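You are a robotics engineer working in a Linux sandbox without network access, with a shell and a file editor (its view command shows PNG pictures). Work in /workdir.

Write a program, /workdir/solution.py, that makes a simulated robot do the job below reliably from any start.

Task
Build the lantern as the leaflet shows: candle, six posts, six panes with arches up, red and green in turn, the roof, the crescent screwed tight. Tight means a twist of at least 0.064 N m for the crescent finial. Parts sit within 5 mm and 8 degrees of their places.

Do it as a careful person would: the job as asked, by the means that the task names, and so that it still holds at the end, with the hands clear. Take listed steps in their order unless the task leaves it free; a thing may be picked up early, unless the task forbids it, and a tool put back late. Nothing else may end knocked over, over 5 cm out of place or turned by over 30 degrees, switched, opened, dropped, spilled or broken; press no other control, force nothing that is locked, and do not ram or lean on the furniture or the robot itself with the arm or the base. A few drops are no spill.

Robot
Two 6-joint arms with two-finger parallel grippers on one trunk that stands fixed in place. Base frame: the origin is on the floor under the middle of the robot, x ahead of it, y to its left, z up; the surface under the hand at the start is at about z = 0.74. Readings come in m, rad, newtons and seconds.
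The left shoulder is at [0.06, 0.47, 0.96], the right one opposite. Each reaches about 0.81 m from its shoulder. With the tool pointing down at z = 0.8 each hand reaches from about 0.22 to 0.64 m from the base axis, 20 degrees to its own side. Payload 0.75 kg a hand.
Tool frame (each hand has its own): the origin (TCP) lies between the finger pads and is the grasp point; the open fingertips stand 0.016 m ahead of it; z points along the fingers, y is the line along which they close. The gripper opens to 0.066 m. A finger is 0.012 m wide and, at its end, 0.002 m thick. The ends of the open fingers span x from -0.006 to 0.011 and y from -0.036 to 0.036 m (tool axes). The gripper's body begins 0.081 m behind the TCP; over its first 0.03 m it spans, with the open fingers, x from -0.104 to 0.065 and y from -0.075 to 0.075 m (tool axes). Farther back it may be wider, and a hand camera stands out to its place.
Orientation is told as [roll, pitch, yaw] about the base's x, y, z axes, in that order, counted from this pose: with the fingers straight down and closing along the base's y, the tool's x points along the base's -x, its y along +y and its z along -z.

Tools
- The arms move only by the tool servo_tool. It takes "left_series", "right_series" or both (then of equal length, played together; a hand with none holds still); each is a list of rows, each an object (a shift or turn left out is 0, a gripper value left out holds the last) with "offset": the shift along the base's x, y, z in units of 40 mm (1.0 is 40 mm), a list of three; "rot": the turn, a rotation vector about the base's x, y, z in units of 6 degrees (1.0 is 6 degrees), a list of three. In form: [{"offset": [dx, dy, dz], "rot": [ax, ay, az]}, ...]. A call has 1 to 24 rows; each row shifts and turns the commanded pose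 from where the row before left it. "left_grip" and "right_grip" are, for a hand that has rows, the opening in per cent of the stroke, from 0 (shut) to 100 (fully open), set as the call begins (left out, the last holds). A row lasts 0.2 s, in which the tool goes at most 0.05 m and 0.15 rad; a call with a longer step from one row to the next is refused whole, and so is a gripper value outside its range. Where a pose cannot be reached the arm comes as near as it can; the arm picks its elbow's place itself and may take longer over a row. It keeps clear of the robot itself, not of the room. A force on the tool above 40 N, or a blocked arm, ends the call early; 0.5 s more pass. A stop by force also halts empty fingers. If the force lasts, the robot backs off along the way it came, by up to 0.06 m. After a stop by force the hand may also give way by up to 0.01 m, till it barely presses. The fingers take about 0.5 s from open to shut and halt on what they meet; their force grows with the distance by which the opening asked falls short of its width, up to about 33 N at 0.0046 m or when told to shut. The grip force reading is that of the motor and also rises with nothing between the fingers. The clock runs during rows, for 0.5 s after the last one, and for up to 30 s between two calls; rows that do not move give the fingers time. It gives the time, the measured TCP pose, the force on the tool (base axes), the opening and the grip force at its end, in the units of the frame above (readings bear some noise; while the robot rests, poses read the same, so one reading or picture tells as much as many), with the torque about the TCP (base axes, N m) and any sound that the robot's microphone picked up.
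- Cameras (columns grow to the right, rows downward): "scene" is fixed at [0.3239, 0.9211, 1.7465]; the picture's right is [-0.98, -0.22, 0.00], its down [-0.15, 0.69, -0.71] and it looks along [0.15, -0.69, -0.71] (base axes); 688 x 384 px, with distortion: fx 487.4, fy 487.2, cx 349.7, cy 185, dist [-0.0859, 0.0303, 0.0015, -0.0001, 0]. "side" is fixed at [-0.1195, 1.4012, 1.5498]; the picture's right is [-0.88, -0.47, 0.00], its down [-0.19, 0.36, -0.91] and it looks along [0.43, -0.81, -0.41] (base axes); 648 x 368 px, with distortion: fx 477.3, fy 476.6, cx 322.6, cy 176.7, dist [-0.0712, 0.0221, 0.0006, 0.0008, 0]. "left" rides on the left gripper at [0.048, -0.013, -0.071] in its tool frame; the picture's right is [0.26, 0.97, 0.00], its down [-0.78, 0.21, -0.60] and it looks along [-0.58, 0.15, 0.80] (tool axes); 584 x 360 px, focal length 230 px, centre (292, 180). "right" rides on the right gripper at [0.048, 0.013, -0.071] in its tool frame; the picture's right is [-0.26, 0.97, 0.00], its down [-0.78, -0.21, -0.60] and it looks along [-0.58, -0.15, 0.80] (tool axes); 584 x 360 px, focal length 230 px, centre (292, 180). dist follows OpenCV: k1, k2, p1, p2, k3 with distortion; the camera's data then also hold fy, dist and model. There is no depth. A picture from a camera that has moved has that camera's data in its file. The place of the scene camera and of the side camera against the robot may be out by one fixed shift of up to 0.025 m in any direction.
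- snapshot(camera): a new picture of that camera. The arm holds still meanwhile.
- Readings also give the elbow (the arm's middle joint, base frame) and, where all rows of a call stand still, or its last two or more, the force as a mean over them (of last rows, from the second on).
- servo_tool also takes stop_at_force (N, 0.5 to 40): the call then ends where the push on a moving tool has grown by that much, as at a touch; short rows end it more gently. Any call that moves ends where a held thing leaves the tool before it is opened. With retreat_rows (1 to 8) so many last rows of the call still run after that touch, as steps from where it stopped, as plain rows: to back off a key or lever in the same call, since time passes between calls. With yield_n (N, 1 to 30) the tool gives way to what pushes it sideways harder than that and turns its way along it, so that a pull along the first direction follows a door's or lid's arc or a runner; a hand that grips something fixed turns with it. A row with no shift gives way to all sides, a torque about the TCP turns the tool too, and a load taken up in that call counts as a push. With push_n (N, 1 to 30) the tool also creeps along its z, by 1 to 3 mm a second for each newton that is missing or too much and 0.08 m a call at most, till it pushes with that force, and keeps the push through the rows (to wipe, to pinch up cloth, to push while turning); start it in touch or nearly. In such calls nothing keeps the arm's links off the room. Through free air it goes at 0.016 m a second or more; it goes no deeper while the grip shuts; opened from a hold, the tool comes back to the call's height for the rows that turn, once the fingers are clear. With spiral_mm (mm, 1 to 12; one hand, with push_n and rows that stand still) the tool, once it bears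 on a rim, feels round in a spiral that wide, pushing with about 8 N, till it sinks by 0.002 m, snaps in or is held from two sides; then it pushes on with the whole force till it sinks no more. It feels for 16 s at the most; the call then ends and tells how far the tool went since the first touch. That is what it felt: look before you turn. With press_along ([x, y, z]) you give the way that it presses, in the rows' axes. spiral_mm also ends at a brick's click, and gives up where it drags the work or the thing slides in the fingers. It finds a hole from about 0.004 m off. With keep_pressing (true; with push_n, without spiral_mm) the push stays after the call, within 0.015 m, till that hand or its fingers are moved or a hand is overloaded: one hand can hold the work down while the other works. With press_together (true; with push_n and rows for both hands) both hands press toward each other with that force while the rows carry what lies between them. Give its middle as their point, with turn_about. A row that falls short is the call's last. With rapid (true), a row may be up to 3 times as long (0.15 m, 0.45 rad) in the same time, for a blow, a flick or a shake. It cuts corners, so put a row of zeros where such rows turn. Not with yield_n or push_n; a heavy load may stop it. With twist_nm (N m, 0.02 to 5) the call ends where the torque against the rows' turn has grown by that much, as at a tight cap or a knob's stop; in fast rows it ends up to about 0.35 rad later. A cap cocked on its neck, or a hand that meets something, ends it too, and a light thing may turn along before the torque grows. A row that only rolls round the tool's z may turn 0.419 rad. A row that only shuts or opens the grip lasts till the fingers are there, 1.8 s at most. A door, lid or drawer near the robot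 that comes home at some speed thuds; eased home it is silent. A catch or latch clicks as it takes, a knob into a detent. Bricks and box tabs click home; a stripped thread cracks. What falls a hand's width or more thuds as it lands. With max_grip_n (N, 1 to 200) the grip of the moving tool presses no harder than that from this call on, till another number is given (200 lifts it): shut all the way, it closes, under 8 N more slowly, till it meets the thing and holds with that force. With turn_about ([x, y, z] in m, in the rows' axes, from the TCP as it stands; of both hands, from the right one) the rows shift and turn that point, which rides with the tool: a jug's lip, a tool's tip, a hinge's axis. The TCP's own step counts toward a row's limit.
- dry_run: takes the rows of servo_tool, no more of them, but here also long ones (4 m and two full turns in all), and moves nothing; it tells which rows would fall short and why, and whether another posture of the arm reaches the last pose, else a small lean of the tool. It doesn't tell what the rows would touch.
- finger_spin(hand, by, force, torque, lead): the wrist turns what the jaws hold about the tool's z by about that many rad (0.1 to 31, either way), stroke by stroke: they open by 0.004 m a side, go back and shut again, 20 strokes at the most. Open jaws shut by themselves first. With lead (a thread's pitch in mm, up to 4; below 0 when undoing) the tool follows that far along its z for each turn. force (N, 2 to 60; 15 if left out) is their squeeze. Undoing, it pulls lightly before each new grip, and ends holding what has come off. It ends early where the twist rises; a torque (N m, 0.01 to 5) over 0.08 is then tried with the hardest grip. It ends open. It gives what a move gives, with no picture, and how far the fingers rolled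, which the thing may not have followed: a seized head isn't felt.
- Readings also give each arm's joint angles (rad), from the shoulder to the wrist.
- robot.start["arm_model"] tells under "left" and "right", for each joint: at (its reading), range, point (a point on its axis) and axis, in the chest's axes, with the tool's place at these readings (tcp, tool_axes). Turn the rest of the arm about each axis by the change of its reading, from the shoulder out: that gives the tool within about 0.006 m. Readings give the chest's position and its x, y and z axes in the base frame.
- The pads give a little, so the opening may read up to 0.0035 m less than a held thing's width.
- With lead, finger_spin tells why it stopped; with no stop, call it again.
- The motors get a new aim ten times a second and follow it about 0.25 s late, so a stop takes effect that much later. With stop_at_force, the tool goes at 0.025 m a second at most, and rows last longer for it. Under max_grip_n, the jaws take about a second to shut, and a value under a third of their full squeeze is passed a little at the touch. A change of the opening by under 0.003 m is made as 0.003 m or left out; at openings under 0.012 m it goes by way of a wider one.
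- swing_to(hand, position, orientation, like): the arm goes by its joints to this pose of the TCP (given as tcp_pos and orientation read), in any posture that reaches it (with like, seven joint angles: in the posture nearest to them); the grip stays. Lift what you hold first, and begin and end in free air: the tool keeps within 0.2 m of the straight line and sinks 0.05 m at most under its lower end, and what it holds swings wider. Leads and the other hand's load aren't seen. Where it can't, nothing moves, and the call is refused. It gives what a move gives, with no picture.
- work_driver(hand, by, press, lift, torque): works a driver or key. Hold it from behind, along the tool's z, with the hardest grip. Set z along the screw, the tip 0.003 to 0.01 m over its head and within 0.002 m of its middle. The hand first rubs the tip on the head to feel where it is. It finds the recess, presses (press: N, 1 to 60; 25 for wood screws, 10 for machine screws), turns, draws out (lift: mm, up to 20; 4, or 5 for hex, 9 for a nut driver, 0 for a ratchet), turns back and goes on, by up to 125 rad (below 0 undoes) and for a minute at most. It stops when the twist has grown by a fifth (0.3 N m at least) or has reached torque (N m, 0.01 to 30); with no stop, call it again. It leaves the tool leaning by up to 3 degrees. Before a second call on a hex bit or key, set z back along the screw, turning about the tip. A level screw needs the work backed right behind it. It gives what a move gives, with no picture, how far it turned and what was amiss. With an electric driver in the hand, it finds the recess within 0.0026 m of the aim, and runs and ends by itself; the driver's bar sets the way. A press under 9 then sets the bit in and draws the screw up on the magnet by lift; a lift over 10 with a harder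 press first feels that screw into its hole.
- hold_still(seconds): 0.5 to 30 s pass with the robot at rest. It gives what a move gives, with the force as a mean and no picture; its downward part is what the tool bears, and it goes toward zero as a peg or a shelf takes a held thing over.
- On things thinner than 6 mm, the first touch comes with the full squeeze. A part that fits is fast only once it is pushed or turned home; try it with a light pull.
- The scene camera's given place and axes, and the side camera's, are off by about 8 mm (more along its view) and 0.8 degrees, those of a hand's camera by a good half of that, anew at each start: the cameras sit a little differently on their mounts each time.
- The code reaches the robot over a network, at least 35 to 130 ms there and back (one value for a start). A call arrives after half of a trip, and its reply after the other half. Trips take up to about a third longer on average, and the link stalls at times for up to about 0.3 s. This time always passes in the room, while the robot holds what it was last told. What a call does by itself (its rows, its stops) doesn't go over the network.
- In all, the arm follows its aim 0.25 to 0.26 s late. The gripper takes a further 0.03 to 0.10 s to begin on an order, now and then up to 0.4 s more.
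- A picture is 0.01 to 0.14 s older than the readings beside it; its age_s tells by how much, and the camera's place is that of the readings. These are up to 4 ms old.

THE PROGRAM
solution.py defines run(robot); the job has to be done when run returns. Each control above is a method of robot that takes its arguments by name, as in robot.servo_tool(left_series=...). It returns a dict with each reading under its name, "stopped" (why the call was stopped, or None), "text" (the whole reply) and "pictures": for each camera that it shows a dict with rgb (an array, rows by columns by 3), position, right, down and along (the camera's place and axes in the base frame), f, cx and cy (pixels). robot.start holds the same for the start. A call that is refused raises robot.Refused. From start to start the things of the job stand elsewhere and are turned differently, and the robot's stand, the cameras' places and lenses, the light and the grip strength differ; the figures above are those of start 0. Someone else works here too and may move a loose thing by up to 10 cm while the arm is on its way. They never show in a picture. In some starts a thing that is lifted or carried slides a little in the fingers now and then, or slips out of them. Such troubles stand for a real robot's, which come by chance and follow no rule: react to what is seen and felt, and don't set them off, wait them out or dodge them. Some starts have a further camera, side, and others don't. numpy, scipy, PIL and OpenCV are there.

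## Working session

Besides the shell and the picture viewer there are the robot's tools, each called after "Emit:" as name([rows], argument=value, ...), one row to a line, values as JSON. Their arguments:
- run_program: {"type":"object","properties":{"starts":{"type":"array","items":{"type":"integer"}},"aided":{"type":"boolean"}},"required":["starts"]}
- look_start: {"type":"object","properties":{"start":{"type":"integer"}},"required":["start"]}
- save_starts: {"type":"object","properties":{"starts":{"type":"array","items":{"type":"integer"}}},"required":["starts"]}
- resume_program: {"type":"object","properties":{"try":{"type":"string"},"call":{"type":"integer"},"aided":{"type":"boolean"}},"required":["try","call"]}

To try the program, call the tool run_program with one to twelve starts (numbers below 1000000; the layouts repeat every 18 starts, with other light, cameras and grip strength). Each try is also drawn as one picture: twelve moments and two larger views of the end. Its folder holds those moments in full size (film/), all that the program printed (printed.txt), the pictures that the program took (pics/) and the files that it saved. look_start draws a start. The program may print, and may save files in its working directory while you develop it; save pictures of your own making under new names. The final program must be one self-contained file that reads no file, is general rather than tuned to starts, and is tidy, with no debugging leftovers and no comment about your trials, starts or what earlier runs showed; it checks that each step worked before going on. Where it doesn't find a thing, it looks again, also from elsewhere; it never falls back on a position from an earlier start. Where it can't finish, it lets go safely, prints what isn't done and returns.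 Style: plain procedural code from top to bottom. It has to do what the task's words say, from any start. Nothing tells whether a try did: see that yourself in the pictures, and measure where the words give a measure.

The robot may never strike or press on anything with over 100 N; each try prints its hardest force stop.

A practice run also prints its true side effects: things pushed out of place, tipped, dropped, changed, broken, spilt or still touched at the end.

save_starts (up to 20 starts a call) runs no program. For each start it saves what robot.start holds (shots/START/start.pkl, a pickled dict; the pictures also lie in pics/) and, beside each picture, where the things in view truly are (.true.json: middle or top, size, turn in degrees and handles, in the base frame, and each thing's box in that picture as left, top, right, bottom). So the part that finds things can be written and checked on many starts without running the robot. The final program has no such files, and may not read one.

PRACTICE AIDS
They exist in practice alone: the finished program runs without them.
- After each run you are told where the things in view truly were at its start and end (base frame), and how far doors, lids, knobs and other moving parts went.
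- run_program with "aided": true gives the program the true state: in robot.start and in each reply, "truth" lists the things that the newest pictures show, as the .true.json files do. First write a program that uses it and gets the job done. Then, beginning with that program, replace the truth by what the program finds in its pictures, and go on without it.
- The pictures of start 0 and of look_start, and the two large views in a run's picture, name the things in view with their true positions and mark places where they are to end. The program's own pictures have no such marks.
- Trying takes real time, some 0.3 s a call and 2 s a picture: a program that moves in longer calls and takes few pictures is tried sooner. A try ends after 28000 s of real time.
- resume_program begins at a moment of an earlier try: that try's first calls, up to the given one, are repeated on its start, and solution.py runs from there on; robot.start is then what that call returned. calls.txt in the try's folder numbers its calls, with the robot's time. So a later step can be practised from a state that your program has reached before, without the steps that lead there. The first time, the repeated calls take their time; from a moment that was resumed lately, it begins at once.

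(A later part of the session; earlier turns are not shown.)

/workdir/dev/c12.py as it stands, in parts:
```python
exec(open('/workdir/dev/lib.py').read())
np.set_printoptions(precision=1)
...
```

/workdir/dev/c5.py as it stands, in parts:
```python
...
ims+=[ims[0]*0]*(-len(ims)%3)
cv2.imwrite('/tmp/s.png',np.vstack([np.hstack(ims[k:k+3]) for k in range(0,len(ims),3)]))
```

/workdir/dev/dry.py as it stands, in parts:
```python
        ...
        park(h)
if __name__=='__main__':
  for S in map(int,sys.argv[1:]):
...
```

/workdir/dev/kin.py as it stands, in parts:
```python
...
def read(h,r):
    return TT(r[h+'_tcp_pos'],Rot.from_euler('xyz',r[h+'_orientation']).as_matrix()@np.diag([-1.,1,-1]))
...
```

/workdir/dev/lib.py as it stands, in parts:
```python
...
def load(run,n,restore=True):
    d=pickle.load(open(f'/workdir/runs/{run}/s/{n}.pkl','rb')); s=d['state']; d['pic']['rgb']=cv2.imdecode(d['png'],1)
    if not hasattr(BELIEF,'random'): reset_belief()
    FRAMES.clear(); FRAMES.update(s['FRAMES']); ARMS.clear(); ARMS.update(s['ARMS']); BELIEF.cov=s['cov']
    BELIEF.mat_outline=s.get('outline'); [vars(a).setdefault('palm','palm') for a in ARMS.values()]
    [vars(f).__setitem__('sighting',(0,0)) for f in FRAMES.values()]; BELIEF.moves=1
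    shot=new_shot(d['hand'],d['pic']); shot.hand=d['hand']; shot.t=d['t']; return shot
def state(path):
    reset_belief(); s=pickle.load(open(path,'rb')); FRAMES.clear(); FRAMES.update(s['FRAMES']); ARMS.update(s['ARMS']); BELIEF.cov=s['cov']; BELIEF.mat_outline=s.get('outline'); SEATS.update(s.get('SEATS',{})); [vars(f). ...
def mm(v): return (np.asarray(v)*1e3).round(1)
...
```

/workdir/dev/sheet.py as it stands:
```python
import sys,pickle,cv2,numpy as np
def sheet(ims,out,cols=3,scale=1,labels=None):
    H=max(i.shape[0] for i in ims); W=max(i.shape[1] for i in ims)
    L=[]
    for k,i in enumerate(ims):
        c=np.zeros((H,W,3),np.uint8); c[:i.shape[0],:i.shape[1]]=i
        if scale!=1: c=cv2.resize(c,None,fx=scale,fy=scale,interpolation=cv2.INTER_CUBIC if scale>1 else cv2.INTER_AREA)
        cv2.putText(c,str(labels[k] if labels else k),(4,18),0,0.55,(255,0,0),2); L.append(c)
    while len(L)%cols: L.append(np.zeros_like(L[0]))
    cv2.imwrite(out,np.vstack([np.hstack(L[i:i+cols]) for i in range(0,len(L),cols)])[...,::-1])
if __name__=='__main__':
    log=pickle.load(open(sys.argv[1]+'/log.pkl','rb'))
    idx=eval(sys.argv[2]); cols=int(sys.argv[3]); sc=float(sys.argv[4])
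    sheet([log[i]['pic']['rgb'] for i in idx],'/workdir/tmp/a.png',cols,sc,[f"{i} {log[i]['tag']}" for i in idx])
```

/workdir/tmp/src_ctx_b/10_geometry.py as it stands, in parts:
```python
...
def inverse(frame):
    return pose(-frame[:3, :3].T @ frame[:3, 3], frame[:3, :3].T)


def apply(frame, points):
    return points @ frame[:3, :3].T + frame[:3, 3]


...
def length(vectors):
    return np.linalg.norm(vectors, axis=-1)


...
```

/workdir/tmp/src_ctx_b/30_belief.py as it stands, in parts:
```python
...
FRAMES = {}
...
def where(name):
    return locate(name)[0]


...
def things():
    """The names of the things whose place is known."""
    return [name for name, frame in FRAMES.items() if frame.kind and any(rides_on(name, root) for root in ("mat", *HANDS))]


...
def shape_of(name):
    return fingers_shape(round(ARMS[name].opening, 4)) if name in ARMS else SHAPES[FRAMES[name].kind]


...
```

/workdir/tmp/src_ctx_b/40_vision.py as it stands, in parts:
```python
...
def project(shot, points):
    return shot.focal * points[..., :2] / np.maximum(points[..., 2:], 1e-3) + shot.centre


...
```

Emit:
run_program(starts=[210,211,212,213,214,215,216,217,218,219,220,221], aided=true)

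```text
start 210: the program ran to its end; ended at 422 s after 197 calls; force stops 0; side effects: none; picture: runs/040_start210/film.png
truly, at the start (base frame, m): lantern base middle [0.521, 0.031, 0.768], turned -88.0 degrees; battery candle middle [0.384, 0.126, 0.785], turned 83.0 degrees; brass post middle [0.336, 0.315, 0.817], turned -88.0 degrees; red pane middle [0.387, -0.171, 0.816], turned -88.0 degrees; brass post middle [0.338, 0.255, 0.817], turned -88.0 degrees; green pane middle [0.462, -0.169, 0.816], turned -88.0 degrees; brass post middle [0.34, 0.195, 0.817], turned -88.0 degrees; red pane middle [0.537, -0.166, 0.816], turned -88.0 degrees; brass post middle [0.396, 0.317, 0.817], turned -88.0 degrees; green pane middle [0.39, -0.256, 0.816], turned -88.0 degrees; brass post middle [0.398, 0.257, 0.817], turned -88.0 degrees; red pane middle [0.465, -0.253, 0.816], turned -88.0 degrees; brass post middle [0.4, 0.197, 0.817], turned -88.0 degrees; green pane middle [0.54, -0.251, 0.816], turned -88.0 degrees; lantern roof middle [0.566, 0.256, 0.796], turned 155.0 degrees; crescent finial middle [0.473, -0.106, 0.761], turned -30.0 degrees
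truly, at the end (base frame, m): lantern base middle [0.521, 0.031, 0.768], turned -88.0 degrees; battery candle middle [0.521, 0.031, 0.797], turned 170.0 degrees; brass post middle [0.336, 0.315, 0.817], turned -88.0 degrees; red pane middle [0.57, 0.113, 0.779], turned 14.0 degrees; brass post middle [0.338, 0.255, 0.817], turned -88.0 degrees; green pane middle [0.464, -0.168, 0.816], turned -88.0 degrees; brass post middle [0.34, 0.195, 0.817], turned -88.0 degrees; red pane middle [0.539, -0.166, 0.816], turned -88.0 degrees; brass post middle [0.396, 0.317, 0.817], turned -88.0 degrees; green pane middle [0.392, -0.255, 0.816], turned -88.0 degrees; brass post middle [0.398, 0.257, 0.817], turned -88.0 degrees; red pane middle [0.467, -0.253, 0.816], turned -88.0 degrees; brass post middle [0.419, 0.154, 0.758], turned -82.0 degrees; green pane middle [0.435, -0.125, 0.782], turned -88.0 degrees; lantern roof middle [0.57, 0.121, 0.812], turned -152.0 degrees; crescent finial middle [0.473, -0.106, 0.761], turned -30.0 degrees

start 211: the program ran to its end; ended at 319 s after 142 calls; force stops 0; side effects: none; picture: runs/040_start211/film.png
truly, at the start (base frame, m): lantern base middle [0.528, 0.03, 0.768], turned -91.0 degrees; battery candle middle [0.331, 0.082, 0.785], turned 68.0 degrees; brass post middle [0.36, 0.324, 0.817], turned -91.0 degrees; red pane middle [0.382, -0.164, 0.816], turned -91.0 degrees; brass post middle [0.359, 0.264, 0.817], turned -91.0 degrees; green pane middle [0.457, -0.166, 0.816], turned -91.0 degrees; brass post middle [0.358, 0.204, 0.817], turned -91.0 degrees; red pane middle [0.532, -0.168, 0.816], turned -91.0 degrees; brass post middle [0.42, 0.322, 0.817], turned -91.0 degrees; green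 pane middle [0.38, -0.249, 0.816], turned -91.0 degrees; brass post middle [0.419, 0.262, 0.817], turned -91.0 degrees; red pane middle [0.455, -0.251, 0.816], turned -91.0 degrees; brass post middle [0.418, 0.203, 0.817], turned -91.0 degrees; green pane middle [0.53, -0.253, 0.816], turned -91.0 degrees; lantern roof middle [0.588, 0.246, 0.796], turned -96.0 degrees; crescent finial middle [0.386, -0.092, 0.761], turned 161.0 degrees
truly, at the end (base frame, m): lantern base middle [0.528, 0.03, 0.768], turned -91.0 degrees; battery candle middle [0.396, 0.128, 0.771], turned 155.0 degrees; brass post middle [0.36, 0.324, 0.817], turned -91.0 degrees; red pane middle [0.382, -0.164, 0.816], turned -91.0 degrees; brass post middle [0.359, 0.264, 0.817], turned -91.0 degrees; green pane middle [0.502, -0.293, 0.761], turned 15.0 degrees; brass post middle [0.358, 0.204, 0.817], turned -91.0 degrees; red pane middle [0.531, -0.168, 0.816], turned -91.0 degrees; brass post middle [0.42, 0.322, 0.817], turned -91.0 degrees; green pane middle [0.38, -0.249, 0.816], turned -91.0 degrees; brass post middle [0.419, 0.262, 0.817], turned -91.0 degrees; red pane middle [0.455, -0.251, 0.816], turned -91.0 degrees; brass post middle [0.497, 0.076, 0.785], turned -167.0 degrees; green pane middle [0.535, -0.253, 0.816], turned -91.0 degrees; lantern roof middle [0.588, 0.246, 0.796], turned -96.0 degrees; crescent finial middle [0.386, -0.092, 0.761], turned 161.0 degrees

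start 212: the program ran to its end; ended at 138 s after 82 calls; force stops 0; side effects: lantern post5 is still touched; picture: runs/040_start212/film.png
truly, at the start (base frame, m): lantern base middle [0.497, 0.015, 0.768], turned -1.0 degrees; battery candle middle [0.367, 0.134, 0.785], turned 157.0 degrees; brass post middle [0.359, 0.339, 0.817], turned -91.0 degrees; red pane middle [0.381, -0.149, 0.816], turned -91.0 degrees; brass post middle [0.358, 0.279, 0.817], turned -91.0 degrees; green pane middle [0.456, -0.151, 0.816], turned -91.0 degrees; brass post middle [0.356, 0.219, 0.817], turned -91.0 degrees; red pane middle [0.531, -0.153, 0.816], turned -91.0 degrees; brass post middle [0.419, 0.338, 0.817], turned -91.0 degrees; green pane middle [0.379, -0.234, 0.816], turned -91.0 degrees; brass post middle [0.418, 0.278, 0.817], turned -91.0 degrees; red pane middle [0.454, -0.236, 0.816], turned -91.0 degrees; brass post middle [0.416, 0.218, 0.817], turned -91.0 degrees; green pane middle [0.529, -0.238, 0.816], turned -91.0 degrees; lantern roof middle [0.563, 0.284, 0.796], turned -91.0 degrees; crescent finial middle [0.371, -0.011, 0.779], turned -91.0 degrees
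truly, at the end (base frame, m): lantern base middle [0.497, 0.015, 0.768], turned -1.0 degrees; battery candle middle [0.497, 0.015, 0.797], turned 36.0 degrees; brass post middle [0.359, 0.339, 0.817], turned -91.0 degrees; red pane middle [0.381, -0.149, 0.816], turned -91.0 degrees; brass post middle [0.358, 0.279, 0.817], turned -91.0 degrees; green pane middle [0.456, -0.151, 0.816], turned -91.0 degrees; brass post middle [0.356, 0.219, 0.817], turned -91.0 degrees; red pane middle [0.531, -0.153, 0.816], turned -91.0 degrees; brass post middle [0.419, 0.338, 0.817], turned -91.0 degrees; green pane middle [0.379, -0.234, 0.816], turned -91.0 degrees; brass post middle [0.418, 0.278, 0.817], turned -91.0 degrees; red pane middle [0.454, -0.236, 0.816], turned -91.0 degrees; brass post middle [0.416, 0.218, 0.817], turned -91.0 degrees; green pane middle [0.529, -0.238, 0.816], turned -91.0 degrees; lantern roof middle [0.563, 0.284, 0.796], turned -91.0 degrees; crescent finial middle [0.371, -0.011, 0.779], turned -91.0 degrees
FAILED <run_path>.Trouble: still held

start 213: the program ran to its end; ended at 343 s after 161 calls; force stops 0; side effects: none; picture: runs/040_start213/film.png
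truly, at the start (base frame, m): lantern base middle [0.506, 0.006, 0.768], turned -22.0 degrees; battery candle middle [0.341, 0.101, 0.785], turned 35.0 degrees; brass post middle [0.342, 0.307, 0.817], turned -90.0 degrees; red pane middle [0.373, -0.181, 0.816], turned -90.0 degrees; brass post middle [0.342, 0.247, 0.817], turned -90.0 degrees; green pane middle [0.448, -0.181, 0.816], turned -90.0 degrees; brass post middle [0.341, 0.187, 0.817], turned -90.0 degrees; red pane middle [0.523, -0.181, 0.816], turned -90.0 degrees; brass post middle [0.402, 0.307, 0.817], turned -90.0 degrees; green pane middle [0.373, -0.266, 0.816], turned -90.0 degrees; brass post middle [0.402, 0.247, 0.817], turned -90.0 degrees; red pane middle [0.448, -0.266, 0.816], turned -90.0 degrees; brass post middle [0.401, 0.187, 0.817], turned -90.0 degrees; green pane middle [0.523, -0.266, 0.816], turned -90.0 degrees; lantern roof middle [0.569, 0.255, 0.796], turned -132.0 degrees; crescent finial middle [0.347, -0.097, 0.761], turned 144.0 degrees
truly, at the end (base frame, m): lantern base middle [0.506, 0.006, 0.768], turned -22.0 degrees; battery candle middle [0.317, 0.056, 0.771], turned -54.0 degrees; brass post middle [0.342, 0.307, 0.817], turned -90.0 degrees; red pane middle [0.448, -0.213, 0.783], turned -149.0 degrees; brass post middle [0.341, 0.247, 0.817], turned -90.0 degrees; green pane middle [0.533, 0.009, 0.82], turned -82.0 degrees; brass post middle [0.341, 0.187, 0.817], turned -90.0 degrees; red pane middle [0.523, -0.181, 0.816], turned -90.0 degrees; brass post middle [0.402, 0.307, 0.817], turned -90.0 degrees; green pane middle [0.372, -0.266, 0.816], turned -90.0 degrees; brass post middle [0.401, 0.247, 0.817], turned -90.0 degrees; red pane middle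 [0.452, -0.266, 0.816], turned -90.0 degrees; brass post middle [0.439, 0.166, 0.758], turned 107.0 degrees; green pane middle [0.522, -0.266, 0.816], turned -90.0 degrees; lantern roof middle [0.569, 0.255, 0.796], turned -132.0 degrees; crescent finial middle [0.353, -0.104, 0.765], turned 152.0 degrees

start 214: the program ran to its end; ended at 193 s after 114 calls; force stops 0; side effects: lantern pane2 is still touched; picture: runs/040_start214/film.png
truly, at the start (base frame, m): lantern base middle [0.504, -0.021, 0.768], turned -146.0 degrees; battery candle middle [0.332, 0.062, 0.785], turned 95.0 degrees; brass post middle [0.289, 0.286, 0.817], turned -89.0 degrees; red pane middle [0.333, -0.201, 0.816], turned -89.0 degrees; brass post middle [0.29, 0.226, 0.817], turned -89.0 degrees; green pane middle [0.408, -0.199, 0.816], turned -89.0 degrees; brass post middle [0.291, 0.166, 0.817], turned -89.0 degrees; red pane middle [0.482, -0.198, 0.816], turned -89.0 degrees; brass post middle [0.349, 0.287, 0.817], turned -89.0 degrees; green pane middle [0.334, -0.286, 0.816], turned -89.0 degrees; brass post middle [0.35, 0.227, 0.817], turned -89.0 degrees; red pane middle [0.409, -0.284, 0.816], turned -89.0 degrees; brass post middle [0.351, 0.167, 0.817], turned -89.0 degrees; green pane middle [0.484, -0.282, 0.816], turned -89.0 degrees; lantern roof middle [0.511, 0.277, 0.796], turned -151.0 degrees; crescent finial middle [0.542, -0.18, 0.761], turned -3.0 degrees
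truly, at the end (base frame, m): lantern base middle [0.505, -0.02, 0.768], turned -146.0 degrees; battery candle middle [0.506, -0.019, 0.798], turned 38.0 degrees; brass post middle [0.289, 0.286, 0.817], turned -89.0 degrees; red pane middle [0.332, -0.201, 0.816], turned -89.0 degrees; brass post middle [0.29, 0.226, 0.817], turned -89.0 degrees; green pane middle [0.407, -0.199, 0.816], turned -89.0 degrees; brass post middle [0.291, 0.166, 0.817], turned -89.0 degrees; red pane middle [0.48, -0.196, 0.832], turned -89.0 degrees; brass post middle [0.349, 0.287, 0.817], turned -89.0 degrees; green pane middle [0.334, -0.286, 0.816], turned -89.0 degrees; brass post middle [0.35, 0.227, 0.817], turned -89.0 degrees; red pane middle [0.409, -0.284, 0.816], turned -89.0 degrees; brass post middle [0.351, 0.167, 0.817], turned -90.0 degrees; green pane middle [0.484, -0.282, 0.816], turned -89.0 degrees; lantern roof middle [0.511, 0.277, 0.796], turned -151.0 degrees; crescent finial middle [0.542, -0.18, 0.761], turned -3.0 degrees
FAILED <run_path>.Trouble: still held

start 215: the program ran to its end; ended at 163 s after 84 calls; force stops 0; side effects: lantern post5 is still touched; picture: runs/040_start215/film.png
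truly, at the start (base frame, m): lantern base middle [0.589, 0.039, 0.768], turned -93.0 degrees; battery candle middle [0.365, 0.075, 0.785], turned -57.0 degrees; brass post middle [0.407, 0.321, 0.817], turned -92.0 degrees; red pane middle [0.424, -0.167, 0.816], turned -92.0 degrees; brass post middle [0.405, 0.261, 0.817], turned -92.0 degrees; green pane middle [0.499, -0.169, 0.816], turned -92.0 degrees; brass post middle [0.403, 0.201, 0.817], turned -92.0 degrees; red pane middle [0.574, -0.172, 0.816], turned -92.0 degrees; brass post middle [0.467, 0.319, 0.817], turned -92.0 degrees; green pane middle [0.421, -0.252, 0.816], turned -92.0 degrees; brass post middle [0.465, 0.259, 0.817], turned -92.0 degrees; red pane middle [0.496, -0.254, 0.816], turned -92.0 degrees; brass post middle [0.463, 0.199, 0.817], turned -92.0 degrees; green pane middle [0.571, -0.257, 0.816], turned -92.0 degrees; lantern roof middle [0.629, 0.341, 0.796], turned 2.0 degrees; crescent finial middle [0.479, -0.098, 0.761], turned 153.0 degrees
truly, at the end (base frame, m): lantern base middle [0.589, 0.039, 0.768], turned -93.0 degrees; battery candle middle [0.476, 0.023, 0.785], turned -116.0 degrees; brass post middle [0.407, 0.321, 0.817], turned -92.0 degrees; red pane middle [0.424, -0.167, 0.816], turned -92.0 degrees; brass post middle [0.405, 0.261, 0.817], turned -92.0 degrees; green pane middle [0.499, -0.169, 0.816], turned -92.0 degrees; brass post middle [0.403, 0.201, 0.817], turned -92.0 degrees; red pane middle [0.574, -0.172, 0.816], turned -92.0 degrees; brass post middle [0.467, 0.319, 0.817], turned -92.0 degrees; green pane middle [0.421, -0.252, 0.816], turned -92.0 degrees; brass post middle [0.465, 0.259, 0.817], turned -92.0 degrees; red pane middle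 [0.496, -0.254, 0.816], turned -92.0 degrees; brass post middle [0.532, 0.076, 0.822], turned -55.0 degrees; green pane middle [0.571, -0.257, 0.816], turned -92.0 degrees; lantern roof middle [0.629, 0.341, 0.796], turned 2.0 degrees; crescent finial middle [0.479, -0.098, 0.761], turned 153.0 degrees
FAILED <run_path>.Trouble: still held

start 216: the program ran to its end; ended at 224 s after 122 calls; force stops 0; side effects: lantern pane0 is still touched; picture: runs/040_start216/film.png
truly, at the start (base frame, m): lantern base middle [0.56, 0.064, 0.768], turned -80.0 degrees; battery candle middle [0.387, 0.159, 0.785], turned -122.0 degrees; brass post middle [0.406, 0.338, 0.817], turned -91.0 degrees; red pane middle [0.435, -0.15, 0.816], turned -91.0 degrees; brass post middle [0.406, 0.278, 0.817], turned -91.0 degrees; green pane middle [0.51, -0.15, 0.816], turned -91.0 degrees; brass post middle [0.405, 0.218, 0.817], turned -91.0 degrees; red pane middle [0.585, -0.151, 0.816], turned -91.0 degrees; brass post middle [0.466, 0.337, 0.817], turned -91.0 degrees; green pane middle [0.434, -0.235, 0.816], turned -91.0 degrees; brass post middle [0.466, 0.277, 0.817], turned -91.0 degrees; red pane middle [0.509, -0.235, 0.816], turned -91.0 degrees; brass post middle [0.465, 0.217, 0.817], turned -91.0 degrees; green pane middle [0.584, -0.236, 0.816], turned -91.0 degrees; lantern roof middle [0.611, 0.302, 0.796], turned 69.0 degrees; crescent finial middle [0.411, -0.042, 0.761], turned -140.0 degrees
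truly, at the end (base frame, m): lantern base middle [0.56, 0.064, 0.768], turned -80.0 degrees; battery candle middle [0.56, 0.063, 0.797], turned 145.0 degrees; brass post middle [0.406, 0.338, 0.817], turned -91.0 degrees; red pane middle [0.608, 0.072, 0.82], turned -79.0 degrees; brass post middle [0.406, 0.278, 0.817], turned -91.0 degrees; green pane middle [0.51, -0.15, 0.816], turned -91.0 degrees; brass post middle [0.405, 0.218, 0.817], turned -91.0 degrees; red pane middle [0.585, -0.151, 0.816], turned -91.0 degrees; brass post middle [0.466, 0.337, 0.817], turned -91.0 degrees; green pane middle [0.434, -0.235, 0.816], turned -91.0 degrees; brass post middle [0.466, 0.277, 0.817], turned -91.0 degrees; red pane middle [0.509, -0.235, 0.816], turned -91.0 degrees; brass post middle [0.624, 0.041, 0.821], turned -163.0 degrees; green pane middle [0.584, -0.236, 0.816], turned -91.0 degrees; lantern roof middle [0.611, 0.302, 0.796], turned 69.0 degrees; crescent finial middle [0.411, -0.042, 0.761], turned -140.0 degrees
FAILED <run_path>.Trouble: still held

start 217: the program ran to its end; ended at 91 s after 43 calls; force stops 0; side effects: lantern candle is still touched; picture: runs/040_start217/film.png
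truly, at the start (base frame, m): lantern base middle [0.533, 0.114, 0.768], turned -93.0 degrees; battery candle middle [0.349, 0.17, 0.785], turned -36.0 degrees; brass post middle [0.371, 0.412, 0.817], turned -93.0 degrees; red pane middle [0.382, -0.077, 0.816], turned -93.0 degrees; brass post middle [0.368, 0.352, 0.817], turned -93.0 degrees; green pane middle [0.457, -0.08, 0.816], turned -93.0 degrees; brass post middle [0.365, 0.292, 0.817], turned -93.0 degrees; red pane middle [0.532, -0.083, 0.816], turned -93.0 degrees; brass post middle [0.431, 0.409, 0.817], turned -93.0 degrees; green pane middle [0.379, -0.162, 0.816], turned -93.0 degrees; brass post middle [0.428, 0.349, 0.817], turned -93.0 degrees; red pane middle [0.454, -0.165, 0.816], turned -93.0 degrees; brass post middle [0.425, 0.289, 0.817], turned -93.0 degrees; green pane middle [0.529, -0.168, 0.816], turned -93.0 degrees; lantern roof middle [0.568, 0.461, 0.796], turned -20.0 degrees; crescent finial middle [0.585, -0.048, 0.761], turned -117.0 degrees
truly, at the end (base frame, m): lantern base middle [0.533, 0.114, 0.768], turned -93.0 degrees; battery candle middle [0.484, 0.15, 0.817], turned 51.0 degrees; brass post middle [0.371, 0.412, 0.817], turned -93.0 degrees; red pane middle [0.382, -0.077, 0.816], turned -93.0 degrees; brass post middle [0.368, 0.352, 0.817], turned -93.0 degrees; green pane middle [0.457, -0.08, 0.816], turned -93.0 degrees; brass post middle [0.365, 0.292, 0.817], turned -93.0 degrees; red pane middle [0.532, -0.083, 0.816], turned -93.0 degrees; brass post middle [0.431, 0.409, 0.817], turned -93.0 degrees; green pane middle [0.379, -0.162, 0.816], turned -93.0 degrees; brass post middle [0.428, 0.349, 0.817], turned -93.0 degrees; red pane middle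 [0.454, -0.165, 0.816], turned -93.0 degrees; brass post middle [0.425, 0.289, 0.817], turned -93.0 degrees; green pane middle [0.528, -0.168, 0.816], turned -93.0 degrees; lantern roof middle [0.568, 0.461, 0.796], turned -20.0 degrees; crescent finial middle [0.585, -0.048, 0.761], turned -117.0 degrees
FAILED <run_path>.Trouble: still held

start 218: the program ran to its end; ended at 352 s after 194 calls; force stops 0; side effects: none; picture: runs/040_start218/film.png
truly, at the start (base frame, m): lantern base middle [0.546, 0.086, 0.768], turned -87.0 degrees; battery candle middle [0.328, 0.203, 0.785], turned 64.0 degrees; brass post middle [0.311, 0.401, 0.817], turned -92.0 degrees; red pane middle [0.326, -0.087, 0.816], turned -92.0 degrees; brass post middle [0.309, 0.341, 0.817], turned -92.0 degrees; green pane middle [0.401, -0.09, 0.816], turned -92.0 degrees; brass post middle [0.306, 0.281, 0.817], turned -92.0 degrees; red pane middle [0.476, -0.093, 0.816], turned -92.0 degrees; brass post middle [0.371, 0.399, 0.817], turned -92.0 degrees; green pane middle [0.323, -0.172, 0.816], turned -92.0 degrees; brass post middle [0.368, 0.339, 0.817], turned -92.0 degrees; red pane middle [0.398, -0.175, 0.816], turned -92.0 degrees; brass post middle [0.366, 0.279, 0.817], turned -92.0 degrees; green pane middle [0.472, -0.178, 0.816], turned -92.0 degrees; lantern roof middle [0.505, 0.394, 0.796], turned 70.0 degrees; crescent finial middle [0.577, -0.133, 0.761], turned -154.0 degrees
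truly, at the end (base frame, m): lantern base middle [0.546, 0.086, 0.768], turned -87.0 degrees; battery candle middle [0.548, 0.086, 0.798], turned -7.0 degrees; brass post middle [0.311, 0.401, 0.817], turned -92.0 degrees; red pane middle [0.432, 0.043, 0.753], turned -5.0 degrees; brass post middle [0.309, 0.341, 0.817], turned -92.0 degrees; green pane middle [0.401, -0.09, 0.816], turned -92.0 degrees; brass post middle [0.306, 0.282, 0.817], turned -92.0 degrees; red pane middle [0.475, -0.093, 0.816], turned -92.0 degrees; brass post middle [0.371, 0.399, 0.817], turned -92.0 degrees; green pane middle [0.322, -0.172, 0.816], turned -92.0 degrees; brass post middle [0.369, 0.339, 0.817], turned -92.0 degrees; red pane middle [0.397, -0.175, 0.816], turned -92.0 degrees; brass post middle [0.629, 0.208, 0.754], turned 86.0 degrees; green pane middle [0.587, 0.024, 0.82], turned -148.0 degrees; lantern roof middle [0.532, 0.216, 0.81], turned 20.0 degrees; crescent finial middle [0.577, -0.133, 0.761], turned -154.0 degrees

start 219: the program ran to its end; ended at 351 s after 153 calls; force stops 0; side effects: none; picture: runs/040_start219/film.png
truly, at the start (base frame, m): lantern base middle [0.483, -0.008, 0.768], turned -91.0 degrees; battery candle middle [0.309, 0.049, 0.785], turned 37.0 degrees; brass post middle [0.311, 0.285, 0.817], turned -91.0 degrees; red pane middle [0.339, -0.203, 0.816], turned -91.0 degrees; brass post middle [0.311, 0.225, 0.817], turned -91.0 degrees; green pane middle [0.414, -0.204, 0.816], turned -91.0 degrees; brass post middle [0.31, 0.165, 0.817], turned -91.0 degrees; red pane middle [0.489, -0.205, 0.816], turned -91.0 degrees; brass post middle [0.371, 0.284, 0.817], turned -91.0 degrees; green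 pane middle [0.338, -0.288, 0.816], turned -91.0 degrees; brass post middle [0.371, 0.224, 0.817], turned -91.0 degrees; red pane middle [0.413, -0.289, 0.816], turned -91.0 degrees; brass post middle [0.37, 0.164, 0.817], turned -91.0 degrees; green pane middle [0.488, -0.29, 0.816], turned -91.0 degrees; lantern roof middle [0.544, 0.173, 0.796], turned -180.0 degrees; crescent finial middle [0.412, -0.135, 0.761], turned 14.0 degrees
truly, at the end (base frame, m): lantern base middle [0.483, -0.008, 0.768], turned -91.0 degrees; battery candle middle [0.326, -0.023, 0.771], turned 4.0 degrees; brass post middle [0.311, 0.285, 0.817], turned -91.0 degrees; red pane middle [0.34, -0.203, 0.816], turned -91.0 degrees; brass post middle [0.311, 0.225, 0.817], turned -91.0 degrees; green pane middle [0.414, -0.205, 0.816], turned -91.0 degrees; brass post middle [0.31, 0.165, 0.817], turned -91.0 degrees; red pane middle [0.408, -0.007, 0.82], turned -91.0 degrees; brass post middle [0.371, 0.284, 0.817], turned -91.0 degrees; green pane middle [0.338, -0.288, 0.816], turned -91.0 degrees; brass post middle [0.371, 0.224, 0.817], turned -91.0 degrees; red pane middle [0.413, -0.29, 0.816], turned -91.0 degrees; brass post middle [0.408, 0.138, 0.758], turned -81.0 degrees; green pane middle [0.54, -0.206, 0.753], turned -176.0 degrees; lantern roof middle [0.544, 0.173, 0.796], turned -180.0 degrees; crescent finial middle [0.412, -0.135, 0.761], turned 14.0 degrees

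start 220: the program ran to its end; ended at 421 s after 215 calls; force stops 0; side effects: none; picture: runs/040_start220/film.png
truly, at the start (base frame, m): lantern base middle [0.551, 0.004, 0.768], turned 154.0 degrees; battery candle middle [0.382, 0.102, 0.785], turned 132.0 degrees; brass post middle [0.335, 0.327, 0.817], turned -90.0 degrees; red pane middle [0.367, -0.16, 0.816], turned -90.0 degrees; brass post middle [0.335, 0.267, 0.817], turned -90.0 degrees; green pane middle [0.442, -0.16, 0.816], turned -90.0 degrees; brass post middle [0.334, 0.207, 0.817], turned -90.0 degrees; red pane middle [0.517, -0.16, 0.816], turned -90.0 degrees; brass post middle [0.395, 0.327, 0.817], turned -90.0 degrees; green pane middle [0.367, -0.245, 0.816], turned -90.0 degrees; brass post middle [0.395, 0.267, 0.817], turned -90.0 degrees; red pane middle [0.442, -0.245, 0.816], turned -90.0 degrees; brass post middle [0.394, 0.207, 0.817], turned -90.0 degrees; green pane middle [0.517, -0.245, 0.816], turned -90.0 degrees; lantern roof middle [0.537, 0.334, 0.796], turned -78.0 degrees; crescent finial middle [0.353, -0.07, 0.761], turned -177.0 degrees
truly, at the end (base frame, m): lantern base middle [0.551, 0.004, 0.768], turned 154.0 degrees; battery candle middle [0.552, 0.003, 0.798], turned 89.0 degrees; brass post middle [0.335, 0.327, 0.817], turned -90.0 degrees; red pane middle [0.46, -0.018, 0.771], turned -8.0 degrees; brass post middle [0.335, 0.267, 0.817], turned -90.0 degrees; green pane middle [0.442, -0.16, 0.816], turned -90.0 degrees; brass post middle [0.335, 0.207, 0.817], turned -90.0 degrees; red pane middle [0.517, -0.16, 0.816], turned -90.0 degrees; brass post middle [0.395, 0.327, 0.817], turned -90.0 degrees; green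 pane middle [0.367, -0.245, 0.816], turned -90.0 degrees; brass post middle [0.395, 0.267, 0.817], turned -90.0 degrees; red pane middle [0.442, -0.245, 0.816], turned -90.0 degrees; brass post middle [0.499, 0.11, 0.809], turned -176.0 degrees; green pane middle [0.402, 0.004, 0.753], turned 171.0 degrees; lantern roof middle [0.532, 0.337, 0.796], turned -79.0 degrees; crescent finial middle [0.353, -0.07, 0.761], turned -177.0 degrees

start 221: the program ran to its end; ended at 325 s after 144 calls; force stops 0; side effects: none; picture: runs/040_start221/film.png
truly, at the start (base frame, m): lantern base middle [0.528, 0.005, 0.768], turned -177.0 degrees; battery candle middle [0.381, 0.125, 0.785], turned 152.0 degrees; brass post middle [0.345, 0.34, 0.817], turned -90.0 degrees; red pane middle [0.378, -0.148, 0.816], turned -90.0 degrees; brass post middle [0.345, 0.28, 0.817], turned -90.0 degrees; green pane middle [0.453, -0.148, 0.816], turned -90.0 degrees; brass post middle [0.345, 0.22, 0.817], turned -90.0 degrees; red pane middle [0.528, -0.147, 0.816], turned -90.0 degrees; brass post middle [0.405, 0.34, 0.817], turned -90.0 degrees; green pane middle [0.378, -0.233, 0.816], turned -90.0 degrees; brass post middle [0.405, 0.28, 0.817], turned -90.0 degrees; red pane middle [0.453, -0.233, 0.816], turned -90.0 degrees; brass post middle [0.405, 0.22, 0.817], turned -90.0 degrees; green pane middle [0.528, -0.232, 0.816], turned -90.0 degrees; lantern roof middle [0.547, 0.25, 0.796], turned 97.0 degrees; crescent finial middle [0.351, -0.035, 0.761], turned 48.0 degrees
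truly, at the end (base frame, m): lantern base middle [0.528, 0.005, 0.768], turned -177.0 degrees; battery candle middle [0.328, 0.116, 0.771], turned 87.0 degrees; brass post middle [0.345, 0.34, 0.817], turned -90.0 degrees; red pane middle [0.378, -0.147, 0.816], turned -90.0 degrees; brass post middle [0.345, 0.28, 0.817], turned -90.0 degrees; green pane middle [0.432, 0.022, 0.808], turned -117.0 degrees; brass post middle [0.345, 0.22, 0.817], turned -90.0 degrees; red pane middle [0.528, -0.147, 0.816], turned -90.0 degrees; brass post middle [0.405, 0.34, 0.817], turned -90.0 degrees; green pane middle [0.378, -0.232, 0.816], turned -90.0 degrees; brass post middle [0.405, 0.28, 0.817], turned -90.0 degrees; red pane middle [0.487, -0.024, 0.783], turned 141.0 degrees; brass post middle [0.491, 0.062, 0.821], turned 0.0 degrees; green pane middle [0.528, -0.232, 0.816], turned -90.0 degrees; lantern roof middle [0.547, 0.25, 0.796], turned 97.0 degrees; crescent finial middle [0.351, -0.035, 0.761], turned 48.0 degrees
```

```bash
cd /workdir; grep -h "DROP" runs/040_*/log.txt | cut -c1-110 | head -50; python3 - <<'E'
import pickle
r=pickle.load(open('/workdir/runs/040_start211/drop_post.pkl','rb'))
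print(r['name'],[s[0] for s in r['shots']]); T=r['truth'][0]; print(type(T)); L=T['things'] if isinstance(T,dict) else T
for t in L:
    if 'post' in t['name'] and t['tilt']>5: print(t)
E
```

```text
[ 160.6 c87] DROP post 3 left [-85.86 146.71  39.52] [0.1  0.   0.99]
[ 216.3 c114] DROP pane 3 left [105.82  32.77  73.34] [-0.01 -0.01  1.  ]
[ 293.6 c147] DROP pane 2 right [ -4.6  -65.29 145.33] [-0.01 -0.    1.  ]
[ 362.2 c176] DROP roof left [119.43 111.5  127.9 ] [ 0.07 -0.1   0.99]
[  84.1 c40] DROP candle left [-74.03  80.94  37.69] [-0.04 -0.12  0.99]
[ 153.4 c69] DROP post 3 left [ 31.87 120.73  65.03] [ 0.02 -0.21  0.98]
[ 216.1 c98] DROP pane 5 right [  85.46 -171.84   51.12] [-0.03  0.01  1.  ]
[ 269.6 c123] DROP pane 4 right [  26.35 -170.78   92.66] [-0.18  0.04  0.98]
[ 134.2 c79] DROP post 3 left [-27.06 221.15  29.14] [-0.   -0.01  1.  ]
[  81.9 c40] DROP candle left [-90.09  81.75  35.54] [0.08 0.04 1.  ]
[ 146.1 c71] DROP post 3 left [-59.56  63.27  59.98] [ 0.27 -0.03  0.96]
[ 205.2 c98] DROP pane 3 right [ -93.02 -117.66  111.01] [ 0.14 -0.05  0.99]
[ 293.4 c142] DROP pane 4 left [81.87  4.35 55.7 ] [-0.    0.01  1.  ]
[ 137.6 c84] DROP post 3 left [-94.47 162.49  39.03] [ 0. -0.  1.]
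[ 189.1 c111] DROP pane 5 right [  27.45 -205.44   34.11] [-0.03  0.02  1.  ]
[  82.4 c38] DROP candle left [44.95 37.36 78.17] [ 0.4  -0.12  0.91]
[ 159.4 c81] DROP post 3 left [85.99 85.51 33.82] [0. 0. 1.]
[ 142.4 c81] DROP post 3 left [178.57  43.86  88.78] [-0.   -0.01  1.  ]
[ 220.6 c119] DROP pane 3 left [160.62  73.7   33.78] [-0. -0.  1.]
[  85.6 c40] DROP candle left [ 34.85 149.5   70.85] [ 0.01 -0.    1.  ]
[ 129.1 c87] DROP post 3 left [105.38 150.31 131.33] [ 0.   -0.01  1.  ]
[ 193.7 c117] DROP pane 3 left [  0.98 121.67  82.51] [ 0.11 -0.01  0.99]
[ 258.0 c149] DROP pane 2 right [139.24  24.23  47.  ] [-0. -0.  1.]
[ 321.7 c179] DROP roof left [ 86.14 232.5   99.14] [0.16 0.04 0.99]
[  84.5 c40] DROP candle right [-122.26   30.4    32.47] [0.   0.12 0.99]
[ 159.2 c70] DROP post 3 left [-98.19  65.25  58.48] [ 0.32 -0.04  0.95]
[ 237.3 c105] DROP pane 5 right [-39.01  -4.31  47.65] [-0. -0.  1.]
[ 303.5 c136] DROP pane 2 right [  64.6  -122.94   96.12] [-0.01  0.02  1.  ]
[ 189.4 c109] DROP post 3 left [ 50.58 102.12  85.69] [ 0.   -0.01  1.  ]
[ 261.4 c140] DROP pane 3 left [ 23.19 -70.34  80.21] [0.01 0.01 1.  ]
[ 321.0 c169] DROP pane 2 right [ -30.54 -115.33  199.35] [-0.2   0.08  0.98]
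[ 380.4 c197] DROP roof left [ 91.54 326.42  64.11] [0.01 0.   1.  ]
[  80.1 c38] DROP candle left [-61.48 111.57  53.07] [ 0.22 -0.01  0.98]
[ 143.7 c69] DROP post 3 left [48.26 62.8  52.65] [ 0.01 -0.02  1.  ]
[ 211.5 c98] DROP pane 1 right [  49.29 -107.7   165.12] [ 0.01 -0.    1.  ]
[ 272.3 c125] DROP pane 4 right [-12.31  20.13  92.24] [0.01 0.   1.  ]
post 3 [26, 27, 28, 29, 30]
<class 'list'>
{'name': 'brass post', 'centre': [0.497, 0.076, 0.785], 'size': [0.012, 0.012, 0.115], 'yaw': -167.0, 'tilt': 90, 'foot_top_z': [0.777, 0.793]}
```

```bash
cd /workdir; cat > dev/d1.py <<'E'
"""contact sheet of the drops"""
exec(open('/workdir/dev/lib.py').read())
KIND={'lantern base':'base','battery candle':'candle','brass post':'post','red pane':'red pane','green pane':'green pane','lantern roof':'roof','crescent finial':'crescent'}
def drops(pat):
    for f in sorted(glob.glob(f'/workdir/runs/{pat}*/drop_*.pkl')):
        r=pickle.load(open(f,'rb')); r['run']=f.split('/')[3]; r['cp']=f.replace('drop_','cp_drop_'); state(r['cp'])
        known=[apply(where(n),shape_of(n).centre) for n in things() if FRAMES[n].kind==r['kind']]
        T=[t for L in r['truth'] for t in L if KIND.get(t['name'])==r['kind'] and all(length(k-t['centre'])>.012 for k in known)]
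        r['true']=T[0] if T else None
        yield r
if __name__=='__main__':
    ims=[]
    for r in drops(sys.argv[1]):
        t=r['true']; print(len(ims),r['run'][-3:],r['kind'],len(r['shots']),t and (t['centre'],t['yaw'],t['tilt']), 'off',t and mm(length((t['centre']-apply(where('mat')@inverse(where('mat')),r['point']))[:2])))
        if t is None: ims.append(np.zeros((210,210,3),np.uint8)); continue
        n,M=r['shots'][0]; c=apply(inverse(where('mat')),np.array(t['centre'])); shot=load(r['run'],n); u=project(shot,apply(M,c))
        im=cv2.resize(cv2.getRectSubPix(shot.rgb,(150,150),tuple(map(float,u))),(210,210),interpolation=cv2.INTER_CUBIC)
        cv2.putText(im,f"{len(ims)} {r['kind']}",(2,12),0,.45,(255,255,0),1); ims.append(im)
    ims+=[np.zeros((210,210,3),np.uint8)]*(-len(ims)%7)
    cv2.imwrite('/tmp/s.png',np.vstack([np.hstack(ims[i:i+7]) for i in range(0,len(ims),7)])[...,::-1])
E
python3 dev/d1.py 040
```

```text
0 210 green pane 5 ([0.435, -0.125, 0.782], -88.0, 83) off 63.7
1 210 post 5 ([0.419, 0.154, 0.758], -82.0, 90) off 49.1
2 210 red pane 5 ([0.571, 0.113, 0.772], 7.0, 110) off 82.1
3 210 roof 5 ([0.57, 0.121, 0.812], -152.0, 12) off 16.8
4 211 candle 5 ([0.396, 0.128, 0.771], 155.0, 90) off 55.3
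5 211 green pane 5 ([0.502, -0.293, 0.761], 15.0, 96) off 131.0
6 211 post 5 ([0.497, 0.076, 0.785], -167.0, 90) off 35.7
7 211 red pane 5 ([0.531, -0.168, 0.816], -91.0, 3) off 4.9
8 213 candle 5 ([0.317, 0.056, 0.771], -54.0, 90) off 53.5
9 213 green pane 5 ([0.533, 0.009, 0.82], -82.0, 0) off 4.6
10 213 post 5 ([0.439, 0.166, 0.758], 107.0, 90) off 109.2
11 213 red pane 5 ([0.448, -0.213, 0.783], -149.0, 90) off 124.4
12 214 post 5 ([0.351, 0.167, 0.817], -90.0, 0) off 7.7
13 215 candle 5 ([0.476, 0.023, 0.785], -116.0, 0) off 35.7
14 216 post 5 ([0.624, 0.041, 0.821], -163.0, 0) off 5.9
15 218 green pane 5 ([0.587, 0.024, 0.82], -148.0, 0) off 3.5
16 218 post 5 ([0.629, 0.208, 0.754], 86.0, 99) off 92.5
17 218 red pane 5 ([0.432, 0.043, 0.753], -5.0, 90) off 82.1
18 218 roof 5 ([0.532, 0.216, 0.81], 20.0, 11) off 20.1
19 219 candle 5 ([0.326, -0.023, 0.771], 4.0, 90) off 57.3
20 219 green pane 5 ([0.54, -0.206, 0.753], -176.0, 90) off 88.6
21 219 post 5 ([0.408, 0.138, 0.758], -81.0, 90) off 84.5
22 219 red pane 5 ([0.408, -0.007, 0.82], -91.0, 0) off 4.4
23 220 green pane 5 ([0.402, 0.004, 0.753], 171.0, 90) off 115.5
24 220 post 5 ([0.499, 0.11, 0.809], -176.0, 0) off 9.3
25 220 red pane 5 ([0.474, -0.062, 0.808], -25.0, 0) off 8.3
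26 220 roof 5 ([0.532, 0.337, 0.796], -79.0, 0) off 15.5
27 221 candle 5 ([0.328, 0.116, 0.771], 87.0, 90) off 68.9
28 221 green pane 5 ([0.432, 0.022, 0.808], -117.0, 1) off 6.6
29 221 post 5 ([0.491, 0.062, 0.821], 0.0, 0) off 7.4
30 221 red pane 5 ([0.487, -0.024, 0.783], 141.0, 100) off 82.6
```

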